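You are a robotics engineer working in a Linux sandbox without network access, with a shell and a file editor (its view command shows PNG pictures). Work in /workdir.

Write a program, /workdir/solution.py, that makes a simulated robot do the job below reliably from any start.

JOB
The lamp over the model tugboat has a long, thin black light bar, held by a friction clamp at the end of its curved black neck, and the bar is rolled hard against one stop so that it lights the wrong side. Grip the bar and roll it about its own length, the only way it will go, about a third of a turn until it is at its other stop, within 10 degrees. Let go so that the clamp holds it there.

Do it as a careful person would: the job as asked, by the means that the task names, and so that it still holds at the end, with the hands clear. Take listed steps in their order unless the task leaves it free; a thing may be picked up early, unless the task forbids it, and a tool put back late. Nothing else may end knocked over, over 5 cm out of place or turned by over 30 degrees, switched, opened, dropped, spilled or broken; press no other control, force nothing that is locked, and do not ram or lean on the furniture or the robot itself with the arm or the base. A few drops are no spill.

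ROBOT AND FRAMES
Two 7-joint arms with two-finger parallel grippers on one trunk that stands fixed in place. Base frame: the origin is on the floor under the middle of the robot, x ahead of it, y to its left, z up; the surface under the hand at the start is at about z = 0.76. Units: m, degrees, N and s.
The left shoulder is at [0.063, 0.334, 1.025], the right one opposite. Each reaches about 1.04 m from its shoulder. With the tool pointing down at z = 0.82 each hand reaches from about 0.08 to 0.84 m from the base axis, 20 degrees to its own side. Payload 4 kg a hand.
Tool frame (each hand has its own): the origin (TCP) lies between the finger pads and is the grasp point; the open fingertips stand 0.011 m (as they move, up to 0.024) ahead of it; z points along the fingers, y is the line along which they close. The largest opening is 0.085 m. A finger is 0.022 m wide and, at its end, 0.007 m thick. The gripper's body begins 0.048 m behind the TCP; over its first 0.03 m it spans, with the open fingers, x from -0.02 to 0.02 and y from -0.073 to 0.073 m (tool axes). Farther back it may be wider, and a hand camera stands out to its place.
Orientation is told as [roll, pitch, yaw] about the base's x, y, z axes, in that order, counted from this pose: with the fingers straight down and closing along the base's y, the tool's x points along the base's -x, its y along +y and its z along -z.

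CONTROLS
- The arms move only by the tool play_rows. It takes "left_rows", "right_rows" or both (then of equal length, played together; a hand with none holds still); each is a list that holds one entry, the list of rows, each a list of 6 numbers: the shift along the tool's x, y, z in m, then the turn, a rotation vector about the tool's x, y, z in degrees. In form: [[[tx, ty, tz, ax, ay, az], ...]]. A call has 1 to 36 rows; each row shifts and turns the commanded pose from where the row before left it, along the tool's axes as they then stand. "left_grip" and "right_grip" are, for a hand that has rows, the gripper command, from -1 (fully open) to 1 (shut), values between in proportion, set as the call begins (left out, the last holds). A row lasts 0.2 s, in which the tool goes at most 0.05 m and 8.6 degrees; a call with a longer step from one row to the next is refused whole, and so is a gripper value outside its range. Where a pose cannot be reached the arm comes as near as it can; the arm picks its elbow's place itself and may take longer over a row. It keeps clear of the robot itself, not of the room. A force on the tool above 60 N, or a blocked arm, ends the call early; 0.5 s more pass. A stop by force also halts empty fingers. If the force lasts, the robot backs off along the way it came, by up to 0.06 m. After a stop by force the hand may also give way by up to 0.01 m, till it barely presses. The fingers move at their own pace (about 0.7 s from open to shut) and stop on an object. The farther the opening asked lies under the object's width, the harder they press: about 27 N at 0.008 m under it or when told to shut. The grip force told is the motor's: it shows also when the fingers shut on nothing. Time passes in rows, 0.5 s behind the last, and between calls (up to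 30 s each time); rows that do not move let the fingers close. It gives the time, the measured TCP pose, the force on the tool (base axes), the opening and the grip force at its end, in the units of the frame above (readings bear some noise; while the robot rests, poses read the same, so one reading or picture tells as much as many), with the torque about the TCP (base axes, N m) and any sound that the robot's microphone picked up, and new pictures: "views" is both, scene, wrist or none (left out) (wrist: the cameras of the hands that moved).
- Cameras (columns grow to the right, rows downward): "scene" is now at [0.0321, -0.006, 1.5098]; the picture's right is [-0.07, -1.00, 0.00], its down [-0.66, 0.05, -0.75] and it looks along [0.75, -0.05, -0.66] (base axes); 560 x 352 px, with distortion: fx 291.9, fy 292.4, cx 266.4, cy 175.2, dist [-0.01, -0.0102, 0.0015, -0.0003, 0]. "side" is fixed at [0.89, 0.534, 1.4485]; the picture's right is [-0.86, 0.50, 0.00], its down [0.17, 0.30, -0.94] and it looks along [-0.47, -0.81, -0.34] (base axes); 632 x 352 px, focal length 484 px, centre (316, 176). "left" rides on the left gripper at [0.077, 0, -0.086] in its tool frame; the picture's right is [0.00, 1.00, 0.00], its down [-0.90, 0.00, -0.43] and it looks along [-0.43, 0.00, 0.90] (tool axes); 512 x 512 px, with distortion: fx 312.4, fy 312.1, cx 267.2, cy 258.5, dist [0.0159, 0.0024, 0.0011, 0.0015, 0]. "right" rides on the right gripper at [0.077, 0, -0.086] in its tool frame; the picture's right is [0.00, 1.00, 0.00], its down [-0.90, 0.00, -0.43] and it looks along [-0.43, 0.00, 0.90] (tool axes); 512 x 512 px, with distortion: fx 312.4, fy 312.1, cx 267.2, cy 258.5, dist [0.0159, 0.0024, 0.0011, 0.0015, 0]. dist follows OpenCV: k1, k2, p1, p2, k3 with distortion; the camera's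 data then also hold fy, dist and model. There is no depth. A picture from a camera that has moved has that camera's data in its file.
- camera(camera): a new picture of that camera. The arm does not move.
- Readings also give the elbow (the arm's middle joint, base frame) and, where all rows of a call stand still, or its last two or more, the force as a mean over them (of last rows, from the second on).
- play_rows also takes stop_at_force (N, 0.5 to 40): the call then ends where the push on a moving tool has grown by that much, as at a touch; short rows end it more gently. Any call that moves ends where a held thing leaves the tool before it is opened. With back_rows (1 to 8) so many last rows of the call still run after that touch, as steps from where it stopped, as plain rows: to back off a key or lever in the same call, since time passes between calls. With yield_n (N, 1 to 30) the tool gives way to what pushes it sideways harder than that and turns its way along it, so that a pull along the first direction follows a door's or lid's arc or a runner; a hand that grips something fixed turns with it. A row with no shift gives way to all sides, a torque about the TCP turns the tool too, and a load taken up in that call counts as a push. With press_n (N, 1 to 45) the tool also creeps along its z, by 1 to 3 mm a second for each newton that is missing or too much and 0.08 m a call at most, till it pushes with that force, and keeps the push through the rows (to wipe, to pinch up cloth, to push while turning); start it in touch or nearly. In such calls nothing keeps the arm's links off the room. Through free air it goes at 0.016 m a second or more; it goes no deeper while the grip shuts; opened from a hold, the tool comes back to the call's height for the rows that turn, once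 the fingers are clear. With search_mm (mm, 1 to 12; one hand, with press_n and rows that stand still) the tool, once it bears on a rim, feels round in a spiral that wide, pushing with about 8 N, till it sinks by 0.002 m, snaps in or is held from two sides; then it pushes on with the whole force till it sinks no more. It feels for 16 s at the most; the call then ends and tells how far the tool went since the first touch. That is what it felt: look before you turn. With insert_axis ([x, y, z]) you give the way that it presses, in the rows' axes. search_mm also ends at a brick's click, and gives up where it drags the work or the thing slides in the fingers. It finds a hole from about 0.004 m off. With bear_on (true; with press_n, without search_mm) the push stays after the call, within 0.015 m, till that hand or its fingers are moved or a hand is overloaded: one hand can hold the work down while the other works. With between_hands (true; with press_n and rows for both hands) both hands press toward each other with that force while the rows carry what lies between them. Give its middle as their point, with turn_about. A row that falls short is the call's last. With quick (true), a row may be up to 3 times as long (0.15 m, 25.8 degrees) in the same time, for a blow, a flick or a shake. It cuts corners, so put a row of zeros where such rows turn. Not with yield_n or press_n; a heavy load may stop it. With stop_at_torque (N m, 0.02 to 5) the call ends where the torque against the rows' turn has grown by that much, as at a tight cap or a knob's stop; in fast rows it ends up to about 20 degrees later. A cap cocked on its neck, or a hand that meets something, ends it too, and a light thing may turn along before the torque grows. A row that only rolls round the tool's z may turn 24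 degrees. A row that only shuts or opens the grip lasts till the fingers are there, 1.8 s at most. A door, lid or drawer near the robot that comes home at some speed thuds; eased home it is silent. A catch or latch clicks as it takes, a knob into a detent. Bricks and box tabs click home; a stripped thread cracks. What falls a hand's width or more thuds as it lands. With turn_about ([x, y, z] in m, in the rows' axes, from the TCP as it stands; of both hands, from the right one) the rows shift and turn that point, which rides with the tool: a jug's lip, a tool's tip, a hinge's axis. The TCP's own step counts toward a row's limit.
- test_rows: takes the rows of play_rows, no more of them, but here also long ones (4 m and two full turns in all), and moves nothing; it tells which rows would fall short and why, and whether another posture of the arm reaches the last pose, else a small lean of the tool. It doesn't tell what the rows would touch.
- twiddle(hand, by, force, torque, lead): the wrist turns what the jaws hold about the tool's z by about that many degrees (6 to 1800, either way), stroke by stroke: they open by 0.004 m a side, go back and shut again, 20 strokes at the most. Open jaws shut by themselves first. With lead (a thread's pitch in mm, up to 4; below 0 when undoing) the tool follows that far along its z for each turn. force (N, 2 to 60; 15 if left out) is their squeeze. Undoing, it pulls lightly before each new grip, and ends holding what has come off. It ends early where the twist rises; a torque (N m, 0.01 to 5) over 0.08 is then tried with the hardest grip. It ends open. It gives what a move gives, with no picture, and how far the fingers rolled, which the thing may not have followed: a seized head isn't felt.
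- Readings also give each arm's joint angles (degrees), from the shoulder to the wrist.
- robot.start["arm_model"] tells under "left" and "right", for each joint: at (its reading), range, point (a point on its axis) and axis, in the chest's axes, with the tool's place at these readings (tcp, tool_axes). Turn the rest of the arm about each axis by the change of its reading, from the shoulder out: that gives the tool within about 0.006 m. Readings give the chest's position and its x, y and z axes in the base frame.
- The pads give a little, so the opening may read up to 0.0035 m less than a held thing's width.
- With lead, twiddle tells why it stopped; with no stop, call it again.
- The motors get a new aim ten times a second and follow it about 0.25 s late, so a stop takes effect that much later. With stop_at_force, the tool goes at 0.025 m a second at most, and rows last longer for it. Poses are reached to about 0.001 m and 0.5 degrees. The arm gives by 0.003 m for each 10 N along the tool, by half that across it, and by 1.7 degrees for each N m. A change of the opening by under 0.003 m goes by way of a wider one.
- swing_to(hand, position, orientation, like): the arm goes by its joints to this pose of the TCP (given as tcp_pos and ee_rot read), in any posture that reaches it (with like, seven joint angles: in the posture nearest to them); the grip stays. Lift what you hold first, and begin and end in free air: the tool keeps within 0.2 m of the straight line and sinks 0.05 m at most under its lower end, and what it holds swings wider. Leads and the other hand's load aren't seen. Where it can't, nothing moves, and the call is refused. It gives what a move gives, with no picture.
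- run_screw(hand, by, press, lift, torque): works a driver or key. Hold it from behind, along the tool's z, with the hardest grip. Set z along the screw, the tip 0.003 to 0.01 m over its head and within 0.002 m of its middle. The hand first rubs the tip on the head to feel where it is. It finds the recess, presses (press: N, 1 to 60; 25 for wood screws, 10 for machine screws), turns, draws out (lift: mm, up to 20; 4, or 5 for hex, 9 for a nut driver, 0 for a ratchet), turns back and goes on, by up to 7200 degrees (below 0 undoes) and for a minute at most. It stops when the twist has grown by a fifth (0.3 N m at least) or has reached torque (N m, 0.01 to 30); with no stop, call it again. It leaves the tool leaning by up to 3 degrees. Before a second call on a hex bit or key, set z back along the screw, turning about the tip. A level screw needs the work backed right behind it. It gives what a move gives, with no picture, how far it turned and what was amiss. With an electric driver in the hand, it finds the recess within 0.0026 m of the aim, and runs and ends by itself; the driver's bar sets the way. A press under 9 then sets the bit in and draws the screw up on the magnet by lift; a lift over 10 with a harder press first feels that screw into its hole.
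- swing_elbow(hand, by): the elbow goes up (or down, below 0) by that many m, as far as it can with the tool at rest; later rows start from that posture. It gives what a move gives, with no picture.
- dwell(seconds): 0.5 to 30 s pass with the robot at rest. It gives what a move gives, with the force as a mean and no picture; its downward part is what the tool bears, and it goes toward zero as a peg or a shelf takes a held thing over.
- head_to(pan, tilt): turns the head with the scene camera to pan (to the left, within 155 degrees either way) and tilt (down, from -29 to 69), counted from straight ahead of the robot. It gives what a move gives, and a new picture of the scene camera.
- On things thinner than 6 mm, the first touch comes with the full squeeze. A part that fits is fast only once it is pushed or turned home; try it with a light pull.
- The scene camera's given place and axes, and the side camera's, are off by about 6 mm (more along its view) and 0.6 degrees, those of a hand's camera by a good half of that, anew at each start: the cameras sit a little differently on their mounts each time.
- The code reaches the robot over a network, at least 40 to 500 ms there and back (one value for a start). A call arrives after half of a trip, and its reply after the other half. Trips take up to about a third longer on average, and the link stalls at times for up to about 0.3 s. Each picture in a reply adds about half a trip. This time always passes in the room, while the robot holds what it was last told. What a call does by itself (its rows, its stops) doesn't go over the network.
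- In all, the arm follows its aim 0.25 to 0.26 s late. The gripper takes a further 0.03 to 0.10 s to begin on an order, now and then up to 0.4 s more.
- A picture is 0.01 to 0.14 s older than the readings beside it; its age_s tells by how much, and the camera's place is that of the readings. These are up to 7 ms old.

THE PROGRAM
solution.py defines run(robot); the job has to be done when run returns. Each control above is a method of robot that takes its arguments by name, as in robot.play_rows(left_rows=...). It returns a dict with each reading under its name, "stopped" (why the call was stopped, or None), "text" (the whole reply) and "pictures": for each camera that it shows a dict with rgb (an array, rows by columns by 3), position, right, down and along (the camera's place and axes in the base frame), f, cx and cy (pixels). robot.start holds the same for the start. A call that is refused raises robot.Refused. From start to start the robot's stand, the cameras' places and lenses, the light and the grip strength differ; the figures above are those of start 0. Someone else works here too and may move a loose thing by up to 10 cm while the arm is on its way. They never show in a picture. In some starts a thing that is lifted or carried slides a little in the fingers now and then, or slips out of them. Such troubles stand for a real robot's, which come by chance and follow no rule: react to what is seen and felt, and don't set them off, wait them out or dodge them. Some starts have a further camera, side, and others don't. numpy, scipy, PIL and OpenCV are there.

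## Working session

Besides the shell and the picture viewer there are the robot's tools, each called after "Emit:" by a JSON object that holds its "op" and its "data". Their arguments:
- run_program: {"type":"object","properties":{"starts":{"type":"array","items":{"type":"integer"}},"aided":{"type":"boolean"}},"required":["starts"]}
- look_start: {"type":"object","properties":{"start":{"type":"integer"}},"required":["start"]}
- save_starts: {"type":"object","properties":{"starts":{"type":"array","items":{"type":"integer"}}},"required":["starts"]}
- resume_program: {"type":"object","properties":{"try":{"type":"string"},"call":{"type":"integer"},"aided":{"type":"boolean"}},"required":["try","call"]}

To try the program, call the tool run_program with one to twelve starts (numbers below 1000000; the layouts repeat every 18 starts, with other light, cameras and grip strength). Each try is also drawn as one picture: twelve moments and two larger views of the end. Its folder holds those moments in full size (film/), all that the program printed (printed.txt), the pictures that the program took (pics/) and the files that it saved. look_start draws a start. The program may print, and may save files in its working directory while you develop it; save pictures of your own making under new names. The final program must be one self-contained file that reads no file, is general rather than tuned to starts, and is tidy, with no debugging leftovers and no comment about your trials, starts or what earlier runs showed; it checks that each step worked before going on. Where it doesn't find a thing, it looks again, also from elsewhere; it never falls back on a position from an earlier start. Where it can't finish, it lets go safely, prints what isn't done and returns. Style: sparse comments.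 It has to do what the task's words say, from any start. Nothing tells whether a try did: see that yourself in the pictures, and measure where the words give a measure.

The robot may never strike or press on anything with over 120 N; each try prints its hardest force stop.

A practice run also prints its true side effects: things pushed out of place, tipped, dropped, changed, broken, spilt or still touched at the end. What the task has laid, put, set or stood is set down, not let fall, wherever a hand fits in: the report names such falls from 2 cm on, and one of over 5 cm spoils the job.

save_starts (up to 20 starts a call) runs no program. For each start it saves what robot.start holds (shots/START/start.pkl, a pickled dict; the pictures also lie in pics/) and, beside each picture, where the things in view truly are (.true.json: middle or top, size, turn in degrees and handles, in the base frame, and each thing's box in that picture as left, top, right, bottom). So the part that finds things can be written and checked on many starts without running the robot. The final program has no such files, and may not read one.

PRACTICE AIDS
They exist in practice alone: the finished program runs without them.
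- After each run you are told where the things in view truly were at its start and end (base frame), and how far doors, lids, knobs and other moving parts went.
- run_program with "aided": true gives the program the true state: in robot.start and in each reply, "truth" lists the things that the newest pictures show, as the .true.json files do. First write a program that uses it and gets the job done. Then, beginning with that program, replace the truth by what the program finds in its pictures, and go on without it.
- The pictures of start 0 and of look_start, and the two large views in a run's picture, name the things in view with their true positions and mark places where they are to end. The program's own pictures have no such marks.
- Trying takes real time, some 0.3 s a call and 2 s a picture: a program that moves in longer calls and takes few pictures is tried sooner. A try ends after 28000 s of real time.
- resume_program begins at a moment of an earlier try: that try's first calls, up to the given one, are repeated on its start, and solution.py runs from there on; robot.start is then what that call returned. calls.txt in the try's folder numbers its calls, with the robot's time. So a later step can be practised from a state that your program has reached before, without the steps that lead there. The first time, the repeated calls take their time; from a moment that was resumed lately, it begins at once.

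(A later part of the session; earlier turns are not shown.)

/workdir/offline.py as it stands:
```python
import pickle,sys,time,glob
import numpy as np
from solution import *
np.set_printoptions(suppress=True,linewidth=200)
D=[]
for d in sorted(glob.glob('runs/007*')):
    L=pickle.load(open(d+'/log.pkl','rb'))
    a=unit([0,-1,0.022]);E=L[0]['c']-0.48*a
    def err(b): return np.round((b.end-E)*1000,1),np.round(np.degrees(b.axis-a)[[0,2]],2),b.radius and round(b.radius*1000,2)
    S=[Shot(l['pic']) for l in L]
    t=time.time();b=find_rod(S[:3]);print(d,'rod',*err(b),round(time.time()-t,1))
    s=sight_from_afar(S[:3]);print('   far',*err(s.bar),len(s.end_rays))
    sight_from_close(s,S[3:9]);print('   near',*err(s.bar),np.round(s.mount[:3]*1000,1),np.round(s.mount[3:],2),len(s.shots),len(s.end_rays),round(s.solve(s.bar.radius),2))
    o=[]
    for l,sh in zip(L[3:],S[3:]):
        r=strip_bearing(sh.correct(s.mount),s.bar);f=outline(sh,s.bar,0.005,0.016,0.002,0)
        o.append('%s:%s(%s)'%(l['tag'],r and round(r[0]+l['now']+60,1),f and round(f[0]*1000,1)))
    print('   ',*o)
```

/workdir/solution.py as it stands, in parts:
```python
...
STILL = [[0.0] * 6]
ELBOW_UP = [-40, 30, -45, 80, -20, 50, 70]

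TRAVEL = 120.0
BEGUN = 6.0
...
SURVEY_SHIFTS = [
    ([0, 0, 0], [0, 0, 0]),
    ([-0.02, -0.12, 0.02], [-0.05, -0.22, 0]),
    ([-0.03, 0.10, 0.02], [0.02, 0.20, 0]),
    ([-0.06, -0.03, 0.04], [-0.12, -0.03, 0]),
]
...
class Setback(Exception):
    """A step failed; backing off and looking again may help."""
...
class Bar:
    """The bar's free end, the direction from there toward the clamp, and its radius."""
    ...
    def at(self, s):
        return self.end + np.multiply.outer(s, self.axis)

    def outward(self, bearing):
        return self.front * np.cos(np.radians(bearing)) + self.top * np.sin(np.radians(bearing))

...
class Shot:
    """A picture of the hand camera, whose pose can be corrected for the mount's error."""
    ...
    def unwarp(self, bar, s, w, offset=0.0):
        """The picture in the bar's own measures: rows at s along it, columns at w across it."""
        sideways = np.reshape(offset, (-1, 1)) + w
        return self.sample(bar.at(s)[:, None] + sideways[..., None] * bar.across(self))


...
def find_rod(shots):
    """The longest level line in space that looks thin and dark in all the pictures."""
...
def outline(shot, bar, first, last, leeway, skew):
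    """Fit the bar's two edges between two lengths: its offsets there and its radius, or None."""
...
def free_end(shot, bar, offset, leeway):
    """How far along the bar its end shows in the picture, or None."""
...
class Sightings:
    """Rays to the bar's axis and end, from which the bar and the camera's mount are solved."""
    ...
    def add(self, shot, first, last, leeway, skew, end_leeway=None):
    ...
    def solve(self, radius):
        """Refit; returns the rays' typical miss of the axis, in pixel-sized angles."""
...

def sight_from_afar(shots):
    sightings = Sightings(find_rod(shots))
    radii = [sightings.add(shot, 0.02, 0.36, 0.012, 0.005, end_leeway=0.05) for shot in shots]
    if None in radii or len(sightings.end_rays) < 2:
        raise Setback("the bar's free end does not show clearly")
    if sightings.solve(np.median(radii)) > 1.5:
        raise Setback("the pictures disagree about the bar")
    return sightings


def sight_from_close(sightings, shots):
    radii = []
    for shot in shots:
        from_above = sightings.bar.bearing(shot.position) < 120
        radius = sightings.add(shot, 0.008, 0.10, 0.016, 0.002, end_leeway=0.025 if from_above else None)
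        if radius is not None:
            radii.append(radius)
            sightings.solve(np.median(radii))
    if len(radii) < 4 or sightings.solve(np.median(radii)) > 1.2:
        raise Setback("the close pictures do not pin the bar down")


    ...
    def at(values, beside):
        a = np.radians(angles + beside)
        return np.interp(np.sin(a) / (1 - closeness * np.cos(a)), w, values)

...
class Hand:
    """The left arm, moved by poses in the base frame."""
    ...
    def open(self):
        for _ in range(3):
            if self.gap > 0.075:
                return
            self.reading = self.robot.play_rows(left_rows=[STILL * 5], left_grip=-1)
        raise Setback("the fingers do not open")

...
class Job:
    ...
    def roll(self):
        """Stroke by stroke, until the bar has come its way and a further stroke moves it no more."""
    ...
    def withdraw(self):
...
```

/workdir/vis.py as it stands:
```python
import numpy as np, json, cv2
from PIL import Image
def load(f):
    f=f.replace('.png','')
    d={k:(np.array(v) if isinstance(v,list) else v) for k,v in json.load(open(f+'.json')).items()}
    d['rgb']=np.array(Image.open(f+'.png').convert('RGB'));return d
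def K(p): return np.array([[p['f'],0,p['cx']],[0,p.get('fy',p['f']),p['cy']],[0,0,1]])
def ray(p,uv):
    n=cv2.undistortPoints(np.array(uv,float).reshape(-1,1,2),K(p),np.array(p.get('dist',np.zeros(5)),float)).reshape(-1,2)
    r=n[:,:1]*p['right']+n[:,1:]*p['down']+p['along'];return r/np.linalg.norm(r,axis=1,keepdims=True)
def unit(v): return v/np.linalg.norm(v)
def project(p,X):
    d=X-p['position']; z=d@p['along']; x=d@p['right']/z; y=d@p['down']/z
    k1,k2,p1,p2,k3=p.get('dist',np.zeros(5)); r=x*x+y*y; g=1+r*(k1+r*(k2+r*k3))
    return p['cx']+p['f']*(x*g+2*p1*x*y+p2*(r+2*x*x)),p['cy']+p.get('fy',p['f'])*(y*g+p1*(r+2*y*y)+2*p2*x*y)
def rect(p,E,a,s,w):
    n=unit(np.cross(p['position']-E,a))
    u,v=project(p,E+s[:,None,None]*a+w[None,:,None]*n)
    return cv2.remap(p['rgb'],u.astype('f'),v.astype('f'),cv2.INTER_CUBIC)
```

```bash
cd /workdir && cat > diag.py <<'EOF'
import pickle,glob,cv2,numpy as np
from solution import *
import solution
from vis import load
sets=[]
for d in sorted(glob.glob('runs/007*')):
    L=pickle.load(open(d+'/log.pkl','rb')); sets.append((d,[l['pic'] for l in L[:3]]))
for d in sorted(glob.glob('runs/008*')):
    P=[load(f) for f in sorted(glob.glob(d+'/pics/*left.png'))[1:]]; sets.append((d,P[:3]))
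rg=np.random.default_rng(1)
for name,gain,blur,noise,lift in (('plain',1,0,0,0),('dark',0.45,0,3,0),('haze',0.85,0.5,2,25)):
    print(name)
    for d,P in sets:
        S=[]
        for p in P:
            q=dict(p);im=p['rgb'].astype('f')*gain+lift
            if blur: im=cv2.GaussianBlur(im,(0,0),blur)
            q['rgb']=np.clip(im+rg.normal(0,noise,im.shape),0,255);S.append(Shot(q))
        b=find_rod(S);o=[]
        for sh in S:
            f=outline(sh,b,0.02,0.36,0.012,0.005)
            if f is None: o.append('noOutline');continue
            s=np.arange(-.05,.08,.0005)
            line=sh.unwarp(b,s,np.linspace(-.002,.002,5),f[0]).mean(1)
            e=free_end(sh,Bar(b.end,b.axis,f[2]),f[0],.05)
            o.append('black %.0f max %.0f out %.0f..%.0f end %s'%(np.median(line[s>.05]),line[s>.03].max(),line[s<-.02].min(),line[s<-.02].max(),e and round(e*1000,1)))
        print(d[5:],np.round(b.end,3),' | '.join(o))
EOF
python diag.py
```

```text
plain
007_start0 [0.746 0.14  1.043] black 29 max 31 out 210..217 end -1.3 | black 30 max 33 out 149..186 end 0.0 | black 30 max 32 out 186..231 end -1.3
007_start1 [0.798 0.24  1.036] black 35 max 37 out 80..216 end -6.8 | black 36 max 41 out 85..244 end -5.9 | black 35 max 39 out 93..237 end -7.0
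007_start11 [0.754 0.19  1.029] black 31 max 33 out 118..218 end -5.9 | black 28 max 31 out 144..196 end -6.7 | black 24 max 26 out 156..200 end -5.1
007_start5 [0.749 0.19  1.044] black 46 max 49 out 144..255 end 3.1 | black 44 max 48 out 142..255 end 3.4 | black 38 max 40 out 218..254 end 3.0
007_start7 [0.797 0.24  1.032] black 31 max 34 out 42..201 end -2.7 | black 31 max 35 out 82..226 end -1.9 | black 32 max 35 out 89..229 end -3.0
007_start9 [0.744 0.14  1.043] black 29 max 30 out 205..218 end -1.1 | black 32 max 35 out 155..192 end 0.7 | black 27 max 29 out 175..206 end -1.7
008_start18 [0.754 0.14  1.036] black 29 max 31 out 204..220 end -0.9 | black 33 max 36 out 157..180 end -1.9 | black 30 max 31 out 189..239 end 1.1
008_start19 [0.797 0.24  1.045] black 36 max 38 out 43..203 end -0.2 | black 32 max 38 out 89..220 end 0.2 | black 32 max 36 out 98..223 end 0.0
008_start20 [0.75  0.19  1.041] black 37 max 41 out 159..250 end 1.5 | black 39 max 43 out 182..250 end 0.9 | black 30 max 33 out 185..236 end 0.8
dark
007_start0 [0.748 0.14  1.038] black 14 max 16 out 94..99 end 1.7 | black 14 max 17 out 66..84 end 2.0 | black 15 max 17 out 84..104 end 1.7
007_start1 [0.8   0.24  1.035] black 17 max 20 out 36..97 end -6.3 | black 17 max 20 out 38..111 end -6.0 | black 17 max 19 out 43..108 end -7.1
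007_start11 [0.752 0.1   1.037] black 14 max 16 out 13..17 end None | black 12 max 14 out 12..15 end None | black 11 max 13 out 10..13 end None
007_start5 [0.744 0.19  1.054] black 21 max 23 out 65..118 end -0.8 | black 21 max 23 out 63..117 end 0.9 | black 18 max 20 out 97..116 end -1.5
007_start7 [0.797 0.24  1.033] black 15 max 17 out 18..92 end -2.7 | black 15 max 19 out 36..103 end -1.9 | black 15 max 17 out 40..104 end -3.0
007_start9 [0.747 0.14  1.037] black 14 max 15 out 93..100 end 2.3 | black 16 max 18 out 69..87 end 2.6 | black 14 max 15 out 78..101 end 1.7
008_start18 [0.753 0.14  1.038] black 14 max 16 out 91..101 end -1.9 | black 16 max 18 out 70..82 end -3.0 | black 14 max 16 out 84..107 end 0.1
008_start19 [0.796 0.24  1.047] black 17 max 19 out 19..93 end -0.7 | black 16 max 19 out 39..101 end -0.3 | black 16 max 18 out 44..101 end -0.5
008_start20 [0.749 0.19  1.045] black 17 max 20 out 71..113 end -0.5 | black 18 max 22 out 81..112 end -0.0 | black 14 max 17 out 83..108 end -0.6
haze
007_start0 [0.749 0.06  1.04 ] black 48 max 50 out 49..52 end None | black 48 max 50 out 49..54 end None | black 50 max 51 out 50..53 end None
007_start1 [0.799 0.09  1.039] black 51 max 53 out 52..54 end None | black 51 max 53 out 53..57 end None | black 49 max 51 out 50..53 end None
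007_start11 [0.752 0.09  1.034] black 49 max 51 out 50..53 end None | black 47 max 48 out 47..50 end None | black 43 max 45 out 44..47 end None
007_start5 [0.749 0.1   1.047] black 60 max 61 out 63..66 end None | black 60 max 62 out 63..66 end None | black 54 max 56 out 56..60 end None
007_start7 [0.792 0.1   1.046] black 47 max 49 out 48..51 end None | black 47 max 49 out 50..53 end None | black 47 max 48 out 48..51 end None
007_start9 [0.746 0.06  1.042] black 49 max 50 out 48..52 end None | black 51 max 53 out 52..55 end None | black 47 max 49 out 48..50 end None
008_start18 [0.752 0.06  1.039] black 48 max 49 out 48..51 end None | black 51 max 52 out 52..55 end None | black 49 max 52 out 50..53 end None
008_start19 [0.798 0.09  1.047] black 51 max 53 out 52..54 end None | black 49 max 51 out 49..52 end None | black 47 max 49 out 49..52 end None
008_start20 [0.748 0.1   1.046] black 54 max 57 out 55..58 end None | black 56 max 57 out 57..61 end None | black 48 max 50 out 50..54 end None
```

```bash
cd /workdir && python - <<'EOF'
s=open('solution.py').read()
old=s[s.index('def sight_from_afar'):s.index('def sight_from_close')]
new='''def sight_from_afar(shots):
    rod = find_rod(shots)
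    # Before a dark background the line found may stop short of the end, so it is followed outward.
    for beyond in np.arange(0, 0.3, 0.04):
        sightings = Sightings(Bar(rod.at(-beyond), rod.axis))
        radii = [sightings.add(shot, 0.02, 0.36, 0.012, 0.005, end_leeway=0.05) for shot in shots]
        if None not in radii and len(sightings.end_rays) >= 2:
            if sightings.solve(np.median(radii)) > 1.5:
                raise Setback("the pictures disagree about the bar")
            return sightings
    raise Setback("the bar's free end does not show clearly")


'''
open('solution.py','w').write(s.replace(old,new))
EOF
time python stress.py; python offline.py
```

```text
dark 0.5/-1/1.6 1.0/-1/0.5 0.4/1/1.4 0.8/2/1.2 0.3/2/1.1 0.2/0/1.2 1.3/0/0.8 0.9/-1/1.5 0.5/2/1.6
bright 0.5/-1/0.6 1.2/-2/0.0 0.4/1/2.1 0.8/1/0.9 0.2/2/-0.0 0.2/-0/-0.1 1.4/1/1.4 1.2/-1/1.3 0.6/1/0.8
blur 0.4/-1/1.4 1.1/-1/0.6 0.5/1/1.7 0.9/2/2.3 0.4/2/1.6 0.2/0/2.4 1.2/0/0.6 0.9/-1/1.3 1.2/0/1.9
noise 0.4/-1/1.7 1.0/-1/2.2 0.5/1/1.4 1.0/1/1.4 0.3/2/1.5 0.1/0/-0.5 1.1/0/1.6 0.5/-2/1.5 0.8/1/1.2
haze 0.5/0/1.0 1.0/-1/0.5 0.4/1/1.6 0.9/1/1.4 0.3/2/1.1 0.2/0/0.6 1.3/0/1.2 0.9/-1/1.2 0.7/2/0.5
runs/007_start0 rod [-4.1  1.1  7.9] [ 0.79 -1.47] None 0.7
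   far [-0.7 -1.9  0.7] [ 0.07 -0.13] 5.8 3
   near [-0.4 -0.4 -0.1] [-0.02 -0.06] 6.4 [-1.7  2.5 -3.7] [0.23 0.17 0.09] 9 5 0.28
    80:None(-0.1) 30:None(-0.2) 165:None(-0.8) 195:None(0.1) 235:None(-0.2) 305:311.9(0.0) 305:310.7(0.2) 235:312.3(-0.1) 195:None(0.0) 195:311.0(-0.1) 235:None(0.1)
runs/007_start1 rod [-1.5  1.1  0.3] [ 0.96 -1.15] None 1.1
   far [ 1.8  6.5 -3.1] [0.12 0.09] 6.4 3
   near [ 0.9 -0.5  0.4] [0.01 0.15] 6.9 [ 0.9 -4.1 11.4] [0.13 0.07 0.08] 9 5 0.31
    80:None(-0.1) 30:None(-0.3) 165:None(0.0) 195:None(0.0) 235:None(-0.5) 305:312.2(0.0) 305:311.6(0.1) 235:310.7(-0.4) 195:306.4(0.5) 195:310.8(0.0) 235:None(-0.4)
runs/007_start11 rod [ 4.1  1.1 -6.9] [ 0.58 -1.15] None 1.0
   far [ 1.7  5.5 -4.2] [ 0.17 -0.3 ] 6.4 3
   near [0.1 1.6 0.4] [0.08 0.14] 6.75 [ 3.7 -3.9  0.8] [ 0.2   0.25 -0.17] 9 5 0.17
    80:None(-0.2) 30:None(-0.2) 165:None(-0.7) 195:None(0.1) 235:None(-0.5) 305:312.1(0.0) 305:311.6(0.1) 235:312.6(-0.4) 195:None(-0.2) 195:310.9(0.0) 235:None(-0.2)
runs/007_start5 rod [-1.   1.1  9. ] [ 0.24 -0.54] None 0.6
   far [ 0.1 -0.5  3.4] [-0.2  -0.03] 6.2 3
   near [0.9 1.7 0.1] [0.04 0.11] 6.55 [-2.2  3.4 -2.2] [-0.34 -0.09 -0.24] 9 5 0.14
    80:None(-0.1) 30:None(-0.2) 165:None(-0.4) 195:None(0.0) 235:None(-0.3) 305:311.4(0.1) 305:309.7(0.3) 235:311.8(-0.1) 195:None(0.1) 195:309.6(-0.2) 235:None(-0.2)
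runs/007_start7 rod [-2.7  1.1 -3.4] [ 0.79 -1.18] None 1.2
   far [-0.2  3.1 -5.2] [ 0.16 -0.15] 6.3 3
   near [-0.1  2.4 -0.2] [-0.07 -0.1 ] 6.7 [-1.7 -1.5 -2.6] [0.35 0.2  0.24] 9 5 0.11
    80:None(0.0) 30:None(-0.2) 165:None(-0.2) 195:None(-0.1) 235:None(-0.2) 305:311.6(0.0) 305:310.4(0.0) 235:310.7(-0.1) 195:None(-0.2) 195:310.4(-0.1) 235:None(-0.2)
runs/007_start9 rod [-5.7  1.1  7.7] [ 0.88 -1.35] None 0.6
   far [-0.7 -0.4  1.8] [ 0.25 -0.16] 6.3 3
   near [-0.   0.3  0.3] [-0.07  0.  ] 6.65 [-4.5 -0.5 -2.6] [-0.12  0.27  0.03] 9 5 0.24
    80:None(-0.2) 30:None(-0.1) 165:None(-0.1) 195:None(0.2) 235:None(-0.4) 305:311.7(0.1) 305:309.6(0.5) 235:311.6(-0.4) 195:None(0.2) 195:310.8(0.1) 235:None(-0.2)
real	1m19.430s
user	1m19.034s
sys	0m0.467s
```

```bash
cd /workdir && cp solution.py v3.py && cat > wrap_tail.py <<'EOF'


_run = run


def run(robot):
    import zlib
    mode = MODE if MODE is not None else 0
    print("MODE", mode)
    peak = [0.0]
    play = Hand.play

    def logged(self, rows, **options):
        play(self, rows, **options)
        f = float(np.linalg.norm(self.force))
        peak[0] = max(peak[0], f)
        if self.gap < 0.03:
            print("   held: force %.1f gap %.4f elbow z %.2f" % (f, self.gap, self.reading["left_elbow"][2]))
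    Hand.play = logged
    locate, stroke = Job.locate, Job.stroke
    count = {"locate": 0, "stroke": 0}
    if mode == "way":
        def wrong(self, *a):
            locate(self, *a)
            self.way = -self.way
        Job.locate = wrong
    if mode == "setback":
        relieve = Job.relieve

        def failing(self):
            count["stroke"] += 1
            if count["stroke"] in (3, 6, 9):
                raise Setback("injected")
            relieve(self)
        Job.relieve = failing
    _run(robot)
    print("peak force", round(peak[0], 1))
EOF
(cat v3.py wrap_tail.py; echo 'MODE = "way"') > solution.py
```

```text
(no output)
```

Emit:
{"op": "run_program", "data": {"starts": [0,1], "aided": true}}

```text
start 0: the program ran to its end; ended at 168 s after 69 calls; force stops 0; side effects: none; picture: runs/009_start0/film.png
truly, at the start (base frame, m): lamp bar middle [0.75, -0.341, 1.046], turned to -60.0 degrees (shut -60.0, open 60.0); radar scanner middle [0.6, -0.122, 1.074], turned to 0.0 degrees (shut 0.0, open 360.0); deckhouse middle [0.6, -0.249, 1.022], turned -90.0 degrees; tyre fender middle [0.486, -0.139, 0.892], turned to -0.0 degrees (shut 0.0, open 70.0); tyre fender middle [0.473, -0.234, 0.887], turned to -0.0 degrees (shut 0.0, open 70.0); tyre fender middle [0.5, -0.065, 0.899], turned to -0.0 degrees (shut 0.0, open 70.0); anchor windlass drum middle [0.6, -0.032, 0.951], turned to 0.0 degrees (shut 0.0, open 360.0); tyre fender middle [0.465, -0.337, 0.89], turned to -0.0 degrees (shut 0.0, open 70.0); tyre fender middle [0.462, -0.426, 0.898], turned to -0.0 degrees (shut 0.0, open 70.0)
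truly, at the end (base frame, m): lamp bar middle [0.75, -0.341, 1.046], turned to 59.8 degrees (shut -60.0, open 60.0); radar scanner middle [0.6, -0.122, 1.074], turned to 0.0 degrees (shut 0.0, open 360.0); deckhouse middle [0.6, -0.249, 1.022], turned -90.0 degrees; tyre fender middle [0.486, -0.139, 0.892], turned to -0.0 degrees (shut 0.0, open 70.0); tyre fender middle [0.473, -0.234, 0.887], turned to -0.0 degrees (shut 0.0, open 70.0); anchor windlass drum middle [0.6, -0.032, 0.951], turned to 0.0 degrees (shut 0.0, open 360.0); tyre fender middle [0.5, -0.065, 0.899], turned to -0.0 degrees (shut 0.0, open 70.0); tyre fender middle [0.465, -0.337, 0.89], turned to -0.0 degrees (shut 0.0, open 70.0); tyre fender middle [0.462, -0.426, 0.898], turned to -0.0 degrees (shut 0.0, open 70.0)
truly, parts that move: lamp bar turns from -60 (shut) to 60 (open) degrees: -60 at the start, -60 to 60 on the way, 59.8 at the end; radar scanner turns from 0 (shut) to 360 (open) degrees: 0 at the start, 0 to 0 on the way, 0 at the end; tyre fender turns from 0 (shut) to 70 (open) degrees: -0 at the start, -0 to -0 on the way, -0 at the end; tyre fender turns from 0 (shut) to 70 (open) degrees: -0 at the start, -0 to -0 on the way, -0 at the end; tyre fender turns from 0 (shut) to 70 (open) degrees: -0 at the start, -0 to -0 on the way, -0 at the end; anchor windlass drum turns from 0 (shut) to 360 (open) degrees: 0 at the start, 0 to 0 on the way, 0 at the end; tyre fender turns from 0 (shut) to 70 (open) degrees: -0 at the start, -0 to -0 on the way, -0 at the end; tyre fender turns from 0 (shut) to 70 (open) degrees: -0 at the start, -0 to -0 on the way, -0 at the end
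MODE way
   held: force 0.2 gap 0.0132 elbow z 1.25
   held: force 0.2 gap 0.0137 elbow z 1.27
   held: force 0.1 gap 0.0131 elbow z 1.27
Stroke of 22 degrees: the bar has rolled 1.2 degrees in all.
   held: force 1.0 gap 0.0131 elbow z 1.28
   held: force 0.6 gap 0.0131 elbow z 1.27
   held: force 3.5 gap 0.0131 elbow z 1.25
Stroke of 22 degrees: the bar has rolled 21.9 degrees in all.
   held: force 2.1 gap 0.0131 elbow z 1.27
   held: force 0.3 gap 0.0131 elbow z 1.27
   held: force 2.8 gap 0.0131 elbow z 1.25
   held: force 3.3 gap 0.0131 elbow z 1.19
Stroke of 55 degrees: the bar has rolled 67.4 degrees in all.
   held: force 3.1 gap 0.0131 elbow z 1.27
   held: force 4.1 gap 0.0131 elbow z 1.27
   held: force 2.9 gap 0.0131 elbow z 1.24
   held: force 5.0 gap 0.0138 elbow z 1.19
Stroke of 55 degrees: the bar has rolled 121.5 degrees in all.
   held: force 2.4 gap 0.0132 elbow z 1.28
   held: force 6.6 gap 0.0132 elbow z 1.27
Stroke of 12 degrees: the bar has rolled 120.8 degrees in all.
Done: the bar rolled 121 degrees and rests at its other stop.
peak force 6.6

start 1: the program ran to its end; ended at 152 s after 69 calls; force stops 0; side effects: none; picture: runs/009_start1/film.png
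truly, at the start (base frame, m): lamp bar middle [0.8, -0.241, 1.046], turned to -60.0 degrees (shut -60.0, open 60.0); radar scanner middle [0.65, -0.022, 1.074], turned to 0.0 degrees (shut 0.0, open 360.0); deckhouse middle [0.65, -0.149, 1.022], turned -90.0 degrees; tyre fender middle [0.515, -0.237, 0.89], turned to -0.0 degrees (shut 0.0, open 70.0); tyre fender middle [0.523, -0.134, 0.887], turned to -0.0 degrees (shut 0.0, open 70.0); tyre fender middle [0.55, 0.035, 0.899], turned to -0.0 degrees (shut 0.0, open 70.0); tyre fender middle [0.512, -0.326, 0.898], turned to -0.0 degrees (shut 0.0, open 70.0); tyre fender middle [0.536, -0.039, 0.892], turned to -0.0 degrees (shut 0.0, open 70.0); anchor windlass drum middle [0.65, 0.068, 0.951], turned to 0.0 degrees (shut 0.0, open 360.0)
truly, at the end (base frame, m): lamp bar middle [0.8, -0.241, 1.046], turned to 60.0 degrees (shut -60.0, open 60.0); radar scanner middle [0.65, -0.022, 1.074], turned to 0.0 degrees (shut 0.0, open 360.0); anchor windlass drum middle [0.65, 0.068, 0.951], turned to 0.0 degrees (shut 0.0, open 360.0); deckhouse middle [0.65, -0.149, 1.022], turned -90.0 degrees; tyre fender middle [0.515, -0.237, 0.89], turned to -0.0 degrees (shut 0.0, open 70.0); tyre fender middle [0.523, -0.134, 0.887], turned to -0.0 degrees (shut 0.0, open 70.0); tyre fender middle [0.512, -0.326, 0.898], turned to -0.0 degrees (shut 0.0, open 70.0); tyre fender middle [0.536, -0.039, 0.892], turned to -0.0 degrees (shut 0.0, open 70.0); tyre fender middle [0.75, 0.035, 0.899], turned to -0.0 degrees (shut 0.0, open 70.0); tyre fender middle [0.55, 0.035, 0.899], turned to -0.0 degrees (shut 0.0, open 70.0)
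truly, parts that move: lamp bar turns from -60 (shut) to 60 (open) degrees: -60 at the start, -60 to 60 on the way, 60 at the end; radar scanner turns from 0 (shut) to 360 (open) degrees: 0 at the start, 0 to 0 on the way, 0 at the end; tyre fender turns from 0 (shut) to 70 (open) degrees: -0 at the start, -0 to -0 on the way, -0 at the end; tyre fender turns from 0 (shut) to 70 (open) degrees: -0 at the start, -0 to -0 on the way, -0 at the end; tyre fender turns from 0 (shut) to 70 (open) degrees: -0 at the start, -0 to -0 on the way, -0 at the end; tyre fender turns from 0 (shut) to 70 (open) degrees: -0 at the start, -0 to -0 on the way, -0 at the end; tyre fender turns from 0 (shut) to 70 (open) degrees: -0 at the start, -0 to -0 on the way, -0 at the end; anchor windlass drum turns from 0 (shut) to 360 (open) degrees: 0 at the start, 0 to 0 on the way, 0 at the end
MODE way
   held: force 0.5 gap 0.0132 elbow z 1.19
   held: force 0.7 gap 0.0136 elbow z 1.21
   held: force 4.6 gap 0.0128 elbow z 1.22
Stroke of 22 degrees: the bar has rolled -0.8 degrees in all.
   held: force 1.6 gap 0.0131 elbow z 1.21
   held: force 3.4 gap 0.0131 elbow z 1.21
   held: force 3.9 gap 0.0131 elbow z 1.19
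Stroke of 22 degrees: the bar has rolled 23.5 degrees in all.
   held: force 2.2 gap 0.0133 elbow z 1.19
   held: force 2.9 gap 0.0133 elbow z 1.22
   held: force 4.0 gap 0.0133 elbow z 1.20
   held: force 4.1 gap 0.0133 elbow z 1.15
Stroke of 55 degrees: the bar has rolled 76.8 degrees in all.
   held: force 1.9 gap 0.0130 elbow z 1.20
   held: force 3.6 gap 0.0130 elbow z 1.21
   held: force 3.3 gap 0.0130 elbow z 1.20
   held: force 3.8 gap 0.0130 elbow z 1.16
Stroke of 49 degrees: the bar has rolled 122.8 degrees in all.
   held: force 1.2 gap 0.0133 elbow z 1.20
   held: force 2.6 gap 0.0138 elbow z 1.19
Stroke of 12 degrees: the bar has rolled 121.5 degrees in all.
Done: the bar rolled 122 degrees and rests at its other stop.
peak force 4.6
```

```bash
cd /workdir && (cat v3.py wrap_tail.py; echo 'MODE = "setback"') | sed 's/if self.gap < 0.03:/if False:/' > solution.py
```

```text
(no output)
```

Emit:
{"op": "run_program", "data": {"starts": [3,4,5], "aided": true}}

```text
start 3: the program ran to its end; ended at 260 s after 127 calls; force stops 0; side effects: none; picture: runs/010_start3/film.png
truly, at the start (base frame, m): lamp bar middle [0.75, -0.341, 1.046], turned to -60.0 degrees (shut -60.0, open 60.0); radar scanner middle [0.6, -0.122, 1.074], turned to 0.0 degrees (shut 0.0, open 360.0); deckhouse middle [0.6, -0.249, 1.022], turned -90.0 degrees; tyre fender middle [0.486, -0.139, 0.892], turned to -0.0 degrees (shut 0.0, open 70.0); tyre fender middle [0.473, -0.234, 0.887], turned to -0.0 degrees (shut 0.0, open 70.0); tyre fender middle [0.5, -0.065, 0.899], turned to -0.0 degrees (shut 0.0, open 70.0); anchor windlass drum middle [0.6, -0.032, 0.951], turned to 0.0 degrees (shut 0.0, open 360.0); tyre fender middle [0.465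, -0.337, 0.89], turned to -0.0 degrees (shut 0.0, open 70.0); tyre fender middle [0.462, -0.426, 0.898], turned to -0.0 degrees (shut 0.0, open 70.0)
truly, at the end (base frame, m): lamp bar middle [0.75, -0.341, 1.046], turned to 60.0 degrees (shut -60.0, open 60.0); radar scanner middle [0.6, -0.122, 1.074], turned to 0.0 degrees (shut 0.0, open 360.0); deckhouse middle [0.6, -0.249, 1.022], turned -90.0 degrees; tyre fender middle [0.486, -0.139, 0.892], turned to -0.0 degrees (shut 0.0, open 70.0); tyre fender middle [0.473, -0.234, 0.887], turned to -0.0 degrees (shut 0.0, open 70.0); anchor windlass drum middle [0.6, -0.032, 0.951], turned to 0.0 degrees (shut 0.0, open 360.0); tyre fender middle [0.5, -0.065, 0.899], turned to -0.0 degrees (shut 0.0, open 70.0); tyre fender middle [0.465, -0.337, 0.89], turned to -0.0 degrees (shut 0.0, open 70.0); tyre fender middle [0.462, -0.426, 0.898], turned to -0.0 degrees (shut 0.0, open 70.0); tyre fender middle [0.7, -0.065, 0.899], turned to -0.0 degrees (shut 0.0, open 70.0)
truly, parts that move: lamp bar turns from -60 (shut) to 60 (open) degrees: -60 at the start, -60 to 60 on the way, 60 at the end; radar scanner turns from 0 (shut) to 360 (open) degrees: 0 at the start, 0 to 0 on the way, 0 at the end; tyre fender turns from 0 (shut) to 70 (open) degrees: -0 at the start, -0 to -0 on the way, -0 at the end; tyre fender turns from 0 (shut) to 70 (open) degrees: -0 at the start, -0 to -0 on the way, -0 at the end; tyre fender turns from 0 (shut) to 70 (open) degrees: -0 at the start, -0 to -0 on the way, -0 at the end; anchor windlass drum turns from 0 (shut) to 360 (open) degrees: 0 at the start, 0 to 0 on the way, 0 at the end; tyre fender turns from 0 (shut) to 70 (open) degrees: -0 at the start, -0 to -0 on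 the way, -0 at the end; tyre fender turns from 0 (shut) to 70 (open) degrees: -0 at the start, -0 to -0 on the way, -0 at the end
MODE setback
Backing off: injected.
Backing off: injected.
Backing off: injected.
Stroke of 32 degrees: the bar has rolled 121.8 degrees in all.
Stroke of 12 degrees: the bar has rolled 121.1 degrees in all.
Done: the bar rolled 121 degrees and rests at its other stop.
peak force 4.8

start 4: the program ran to its end; ended at 199 s after 96 calls; force stops 0; side effects: none; picture: runs/010_start4/film.png
truly, at the start (base frame, m): lamp bar middle [0.8, -0.241, 1.046], turned to -60.0 degrees (shut -60.0, open 60.0); radar scanner middle [0.65, -0.022, 1.074], turned to 0.0 degrees (shut 0.0, open 360.0); tyre fender middle [0.523, -0.134, 0.887], turned to -0.0 degrees (shut 0.0, open 70.0); deckhouse middle [0.65, -0.149, 1.022], turned -90.0 degrees; tyre fender middle [0.536, -0.039, 0.892], turned to -0.0 degrees (shut 0.0, open 70.0); tyre fender middle [0.515, -0.237, 0.89], turned to -0.0 degrees (shut 0.0, open 70.0); tyre fender middle [0.55, 0.035, 0.899], turned to -0.0 degrees (shut 0.0, open 70.0); tyre fender middle [0.512, -0.326, 0.898], turned to -0.0 degrees (shut 0.0, open 70.0); anchor windlass drum middle [0.65, 0.068, 0.951], turned to 0.0 degrees (shut 0.0, open 360.0)
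truly, at the end (base frame, m): lamp bar middle [0.8, -0.241, 1.046], turned to 31.9 degrees (shut -60.0, open 60.0); radar scanner middle [0.65, -0.022, 1.074], turned to 0.0 degrees (shut 0.0, open 360.0); tyre fender middle [0.523, -0.134, 0.887], turned to -0.0 degrees (shut 0.0, open 70.0); deckhouse middle [0.65, -0.149, 1.022], turned -90.0 degrees; anchor windlass drum middle [0.65, 0.068, 0.951], turned to 0.0 degrees (shut 0.0, open 360.0); tyre fender middle [0.536, -0.039, 0.892], turned to -0.0 degrees (shut 0.0, open 70.0); tyre fender middle [0.515, -0.237, 0.89], turned to -0.0 degrees (shut 0.0, open 70.0); tyre fender middle [0.55, 0.035, 0.899], turned to -0.0 degrees (shut 0.0, open 70.0); tyre fender middle [0.512, -0.326, 0.898], turned to -0.0 degrees (shut 0.0, open 70.0)
truly, parts that move: lamp bar turns from -60 (shut) to 60 (open) degrees: -60 at the start, -60 to 31.9 on the way, 31.9 at the end; radar scanner turns from 0 (shut) to 360 (open) degrees: 0 at the start, 0 to 0 on the way, 0 at the end; tyre fender turns from 0 (shut) to 70 (open) degrees: -0 at the start, -0 to -0 on the way, -0 at the end; tyre fender turns from 0 (shut) to 70 (open) degrees: -0 at the start, -0 to -0 on the way, -0 at the end; tyre fender turns from 0 (shut) to 70 (open) degrees: -0 at the start, -0 to -0 on the way, -0 at the end; tyre fender turns from 0 (shut) to 70 (open) degrees: -0 at the start, -0 to -0 on the way, -0 at the end; tyre fender turns from 0 (shut) to 70 (open) degrees: -0 at the start, -0 to -0 on the way, -0 at the end; anchor windlass drum turns from 0 (shut) to 360 (open) degrees: 0 at the start, 0 to 0 on the way, 0 at the end
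MODE setback
Backing off: injected.
Backing off: the bar's free end does not show clearly.
Backing off: injected.
Backing off: injected.
Not done: the bar was not seen at its other stop; it rolled 55 degrees.
peak force 5.7

start 5: the program ran to its end; ended at 309 s after 128 calls; force stops 0; side effects: none; picture: runs/010_start5/film.png
truly, at the start (base frame, m): lamp bar middle [0.75, -0.291, 1.046], turned to -60.0 degrees (shut -60.0, open 60.0); radar scanner middle [0.6, -0.072, 1.074], turned to 0.0 degrees (shut 0.0, open 360.0); deckhouse middle [0.6, -0.199, 1.022], turned -90.0 degrees; tyre fender middle [0.473, -0.184, 0.887], turned to -0.0 degrees (shut 0.0, open 70.0); tyre fender middle [0.486, -0.089, 0.892], turned to -0.0 degrees (shut 0.0, open 70.0); tyre fender middle [0.465, -0.287, 0.89], turned to -0.0 degrees (shut 0.0, open 70.0); tyre fender middle [0.5, -0.015, 0.899], turned to -0.0 degrees (shut 0.0, open 70.0); anchor windlass drum middle [0.6, 0.018, 0.951], turned to 0.0 degrees (shut 0.0, open 360.0); tyre fender middle [0.463, -0.376, 0.898], turned to -0.0 degrees (shut 0.0, open 70.0); towing winch drum middle [0.6, -0.428, 0.96], turned to 0.0 degrees (shut 0.0, open 360.0); tyre fender middle [0.463, -0.468, 0.899], turned to -0.0 degrees (shut 0.0, open 70.0)
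truly, at the end (base frame, m): lamp bar middle [0.75, -0.291, 1.046], turned to 59.9 degrees (shut -60.0, open 60.0); radar scanner middle [0.6, -0.072, 1.074], turned to 0.0 degrees (shut 0.0, open 360.0); deckhouse middle [0.6, -0.199, 1.022], turned -90.0 degrees; tyre fender middle [0.473, -0.184, 0.887], turned to -0.0 degrees (shut 0.0, open 70.0); tyre fender middle [0.486, -0.089, 0.892], turned to -0.0 degrees (shut 0.0, open 70.0); tyre fender middle [0.465, -0.287, 0.89], turned to -0.0 degrees (shut 0.0, open 70.0); anchor windlass drum middle [0.6, 0.018, 0.951], turned to 0.0 degrees (shut 0.0, open 360.0); tyre fender middle [0.5, -0.015, 0.899], turned to -0.0 degrees (shut 0.0, open 70.0); tyre fender middle [0.463, -0.376, 0.898], turned to -0.0 degrees (shut 0.0, open 70.0); towing winch drum middle [0.6, -0.428, 0.96], turned to 0.0 degrees (shut 0.0, open 360.0); tyre fender middle [0.463, -0.468, 0.899], turned to -0.0 degrees (shut 0.0, open 70.0)
truly, parts that move: lamp bar turns from -60 (shut) to 60 (open) degrees: -60 at the start, -60 to 60 on the way, 59.9 at the end; radar scanner turns from 0 (shut) to 360 (open) degrees: 0 at the start, 0 to 0 on the way, 0 at the end; tyre fender turns from 0 (shut) to 70 (open) degrees: -0 at the start, -0 to -0 on the way, -0 at the end; tyre fender turns from 0 (shut) to 70 (open) degrees: -0 at the start, -0 to -0 on the way, -0 at the end; tyre fender turns from 0 (shut) to 70 (open) degrees: -0 at the start, -0 to -0 on the way, -0 at the end; tyre fender turns from 0 (shut) to 70 (open) degrees: -0 at the start, -0 to -0 on the way, -0 at the end; anchor windlass drum turns from 0 (shut) to 360 (open) degrees: 0 at the start, 0 to 0 on the way, 0 at the end; tyre fender turns from 0 (shut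) to 70 (open) degrees: -0 at the start, -0 to -0 on the way, -0 at the end
MODE setback
Backing off: injected.
Backing off: injected.
Backing off: injected.
Stroke of 41 degrees: the bar has rolled 120.5 degrees in all.
Stroke of 12 degrees: the bar has rolled 119.6 degrees in all.
Done: the bar rolled 120 degrees and rests at its other stop.
peak force 5.1
```

View /workdir/runs/010_start4/film.png

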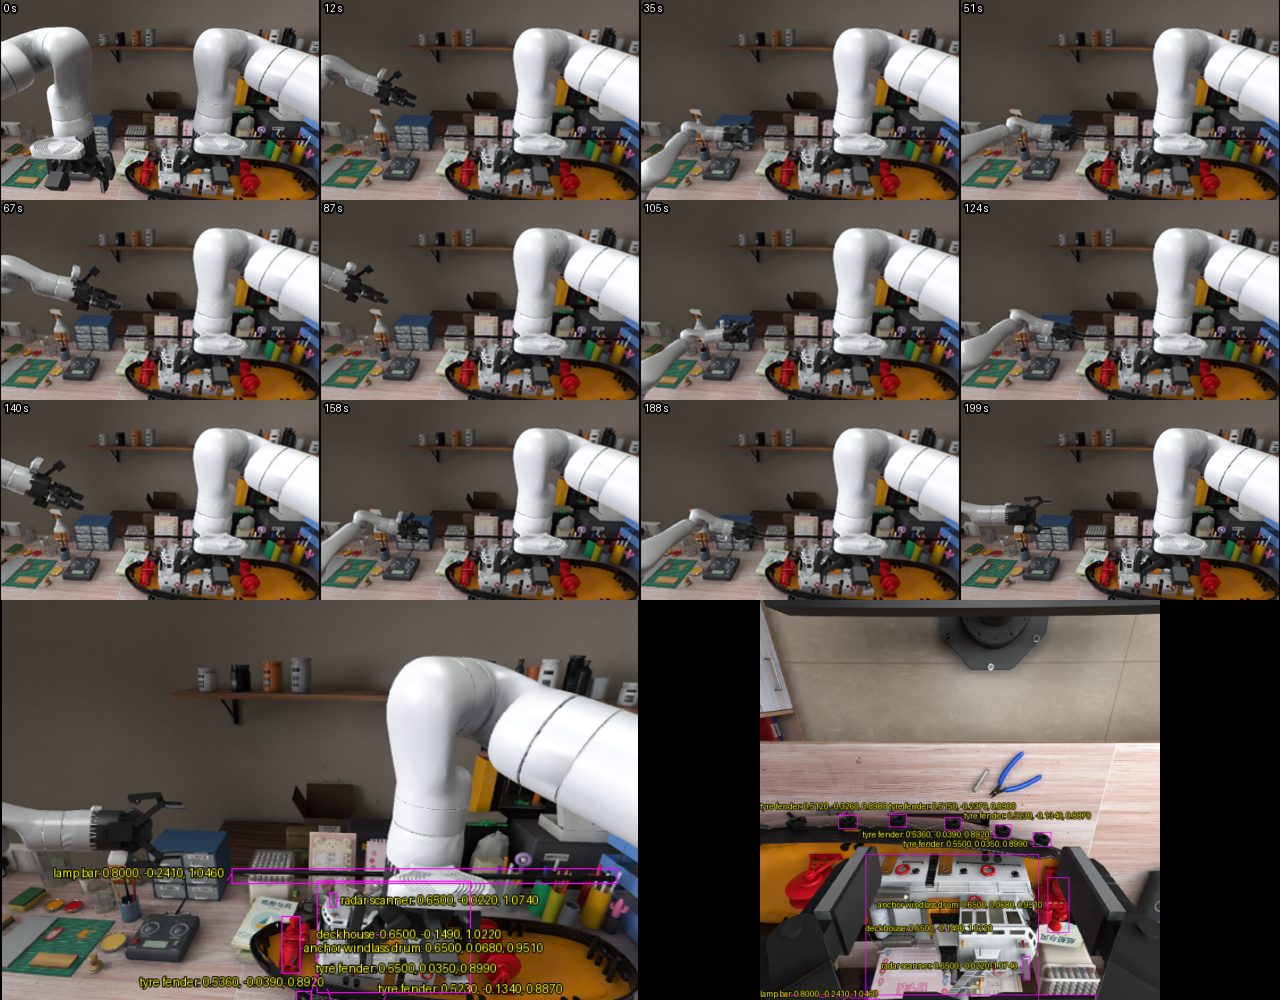

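```bash
cd /workdir && python - <<'EOF'
s=open('v3.py').read()
old=s[s.index('def run(robot):'):]
new='''def run(robot):
    job = Job(robot)
    done = stuck = False
    search = 0
    for _ in range(ATTEMPTS):
        located = False
        try:
            job.locate(*SURVEY_SHIFTS[search % len(SURVEY_SHIFTS)])
            located = True
            job.roll()
            done = True
        except (Setback, Stuck, robot.Refused, ValueError) as trouble:
            stuck = isinstance(trouble, Stuck)
            print(f"Backing off: {trouble}.")
        try:
            job.withdraw()
        except (Setback, robot.Refused) as trouble:
            stuck = True
            print(f"Not done: the hand is not clear of the lamp: {trouble}.")
        if done or stuck:
            break
        if not located:
            search += 1
    if done:
        print(f"Done: the bar rolled {job.rolled:.0f} degrees and rests at its other stop.")
    else:
        print(f"Not done: the bar was last seen rolled by {job.rolled:.0f} degrees, not at its other stop.")
'''
s=s.replace(old,new).replace('''ELBOW_UP = [-40, 30, -45, 80, -20, 50, 70]
''','''ELBOW_UP = [-40, 30, -45, 80, -20, 50, 70]
ATTEMPTS = 6
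''')
open('v4.py','w').write(s)
EOF
(cat v4.py wrap_tail.py; echo 'MODE = "setback"') | sed 's/if self.gap < 0.03:/if False:/' > solution.py; python -m pyflakes v4.py 2>&1 | head; awk 'length>110' v4.py
```

```text
python3.13: No module named pyflakes
```

Emit:
{"op": "run_program", "data": {"starts": [4], "aided": true}}

```text
start 4: the program ran to its end; ended at 268 s after 128 calls; force stops 0; side effects: none; picture: runs/011_start4/film.png
truly, at the start (base frame, m): lamp bar middle [0.8, -0.241, 1.046], turned to -60.0 degrees (shut -60.0, open 60.0); radar scanner middle [0.65, -0.022, 1.074], turned to 0.0 degrees (shut 0.0, open 360.0); tyre fender middle [0.523, -0.134, 0.887], turned to -0.0 degrees (shut 0.0, open 70.0); deckhouse middle [0.65, -0.149, 1.022], turned -90.0 degrees; tyre fender middle [0.536, -0.039, 0.892], turned to -0.0 degrees (shut 0.0, open 70.0); tyre fender middle [0.515, -0.237, 0.89], turned to -0.0 degrees (shut 0.0, open 70.0); tyre fender middle [0.55, 0.035, 0.899], turned to -0.0 degrees (shut 0.0, open 70.0); tyre fender middle [0.512, -0.326, 0.898], turned to -0.0 degrees (shut 0.0, open 70.0); anchor windlass drum middle [0.65, 0.068, 0.951], turned to 0.0 degrees (shut 0.0, open 360.0)
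truly, at the end (base frame, m): lamp bar middle [0.8, -0.241, 1.046], turned to 60.0 degrees (shut -60.0, open 60.0); radar scanner middle [0.65, -0.022, 1.074], turned to 0.0 degrees (shut 0.0, open 360.0); tyre fender middle [0.523, -0.134, 0.887], turned to -0.0 degrees (shut 0.0, open 70.0); deckhouse middle [0.65, -0.149, 1.022], turned -90.0 degrees; anchor windlass drum middle [0.65, 0.068, 0.951], turned to 0.0 degrees (shut 0.0, open 360.0); tyre fender middle [0.536, -0.039, 0.892], turned to -0.0 degrees (shut 0.0, open 70.0); tyre fender middle [0.515, -0.237, 0.89], turned to -0.0 degrees (shut 0.0, open 70.0); tyre fender middle [0.55, 0.035, 0.899], turned to -0.0 degrees (shut 0.0, open 70.0); tyre fender middle [0.512, -0.326, 0.898], turned to -0.0 degrees (shut 0.0, open 70.0)
truly, parts that move: lamp bar turns from -60 (shut) to 60 (open) degrees: -60 at the start, -60 to 60 on the way, 60 at the end; radar scanner turns from 0 (shut) to 360 (open) degrees: 0 at the start, 0 to 0 on the way, 0 at the end; tyre fender turns from 0 (shut) to 70 (open) degrees: -0 at the start, -0 to -0 on the way, -0 at the end; tyre fender turns from 0 (shut) to 70 (open) degrees: -0 at the start, -0 to -0 on the way, -0 at the end; tyre fender turns from 0 (shut) to 70 (open) degrees: -0 at the start, -0 to -0 on the way, -0 at the end; tyre fender turns from 0 (shut) to 70 (open) degrees: -0 at the start, -0 to -0 on the way, -0 at the end; tyre fender turns from 0 (shut) to 70 (open) degrees: -0 at the start, -0 to -0 on the way, -0 at the end; anchor windlass drum turns from 0 (shut) to 360 (open) degrees: 0 at the start, 0 to 0 on the way, 0 at the end
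MODE setback
Backing off: injected.
Backing off: injected.
Backing off: injected.
Stroke of 31 degrees: the bar has rolled 121.3 degrees in all.
Stroke of 12 degrees: the bar has rolled 121.7 degrees in all.
Done: the bar rolled 122 degrees and rests at its other stop.
peak force 4.1
```

```bash
cd /workdir && cp v4.py solution.py && grep -n -i -E "truth|open\(|pickle|MODE|debug|imwrite|save" solution.py; md5sum solution.py v4.py
```

```text
412:    def open(self):
446:        hand.open()
547:        hand.open()
973911d63f4a857e4c03a0c7402afc45  solution.py
973911d63f4a857e4c03a0c7402afc45  v4.py
```

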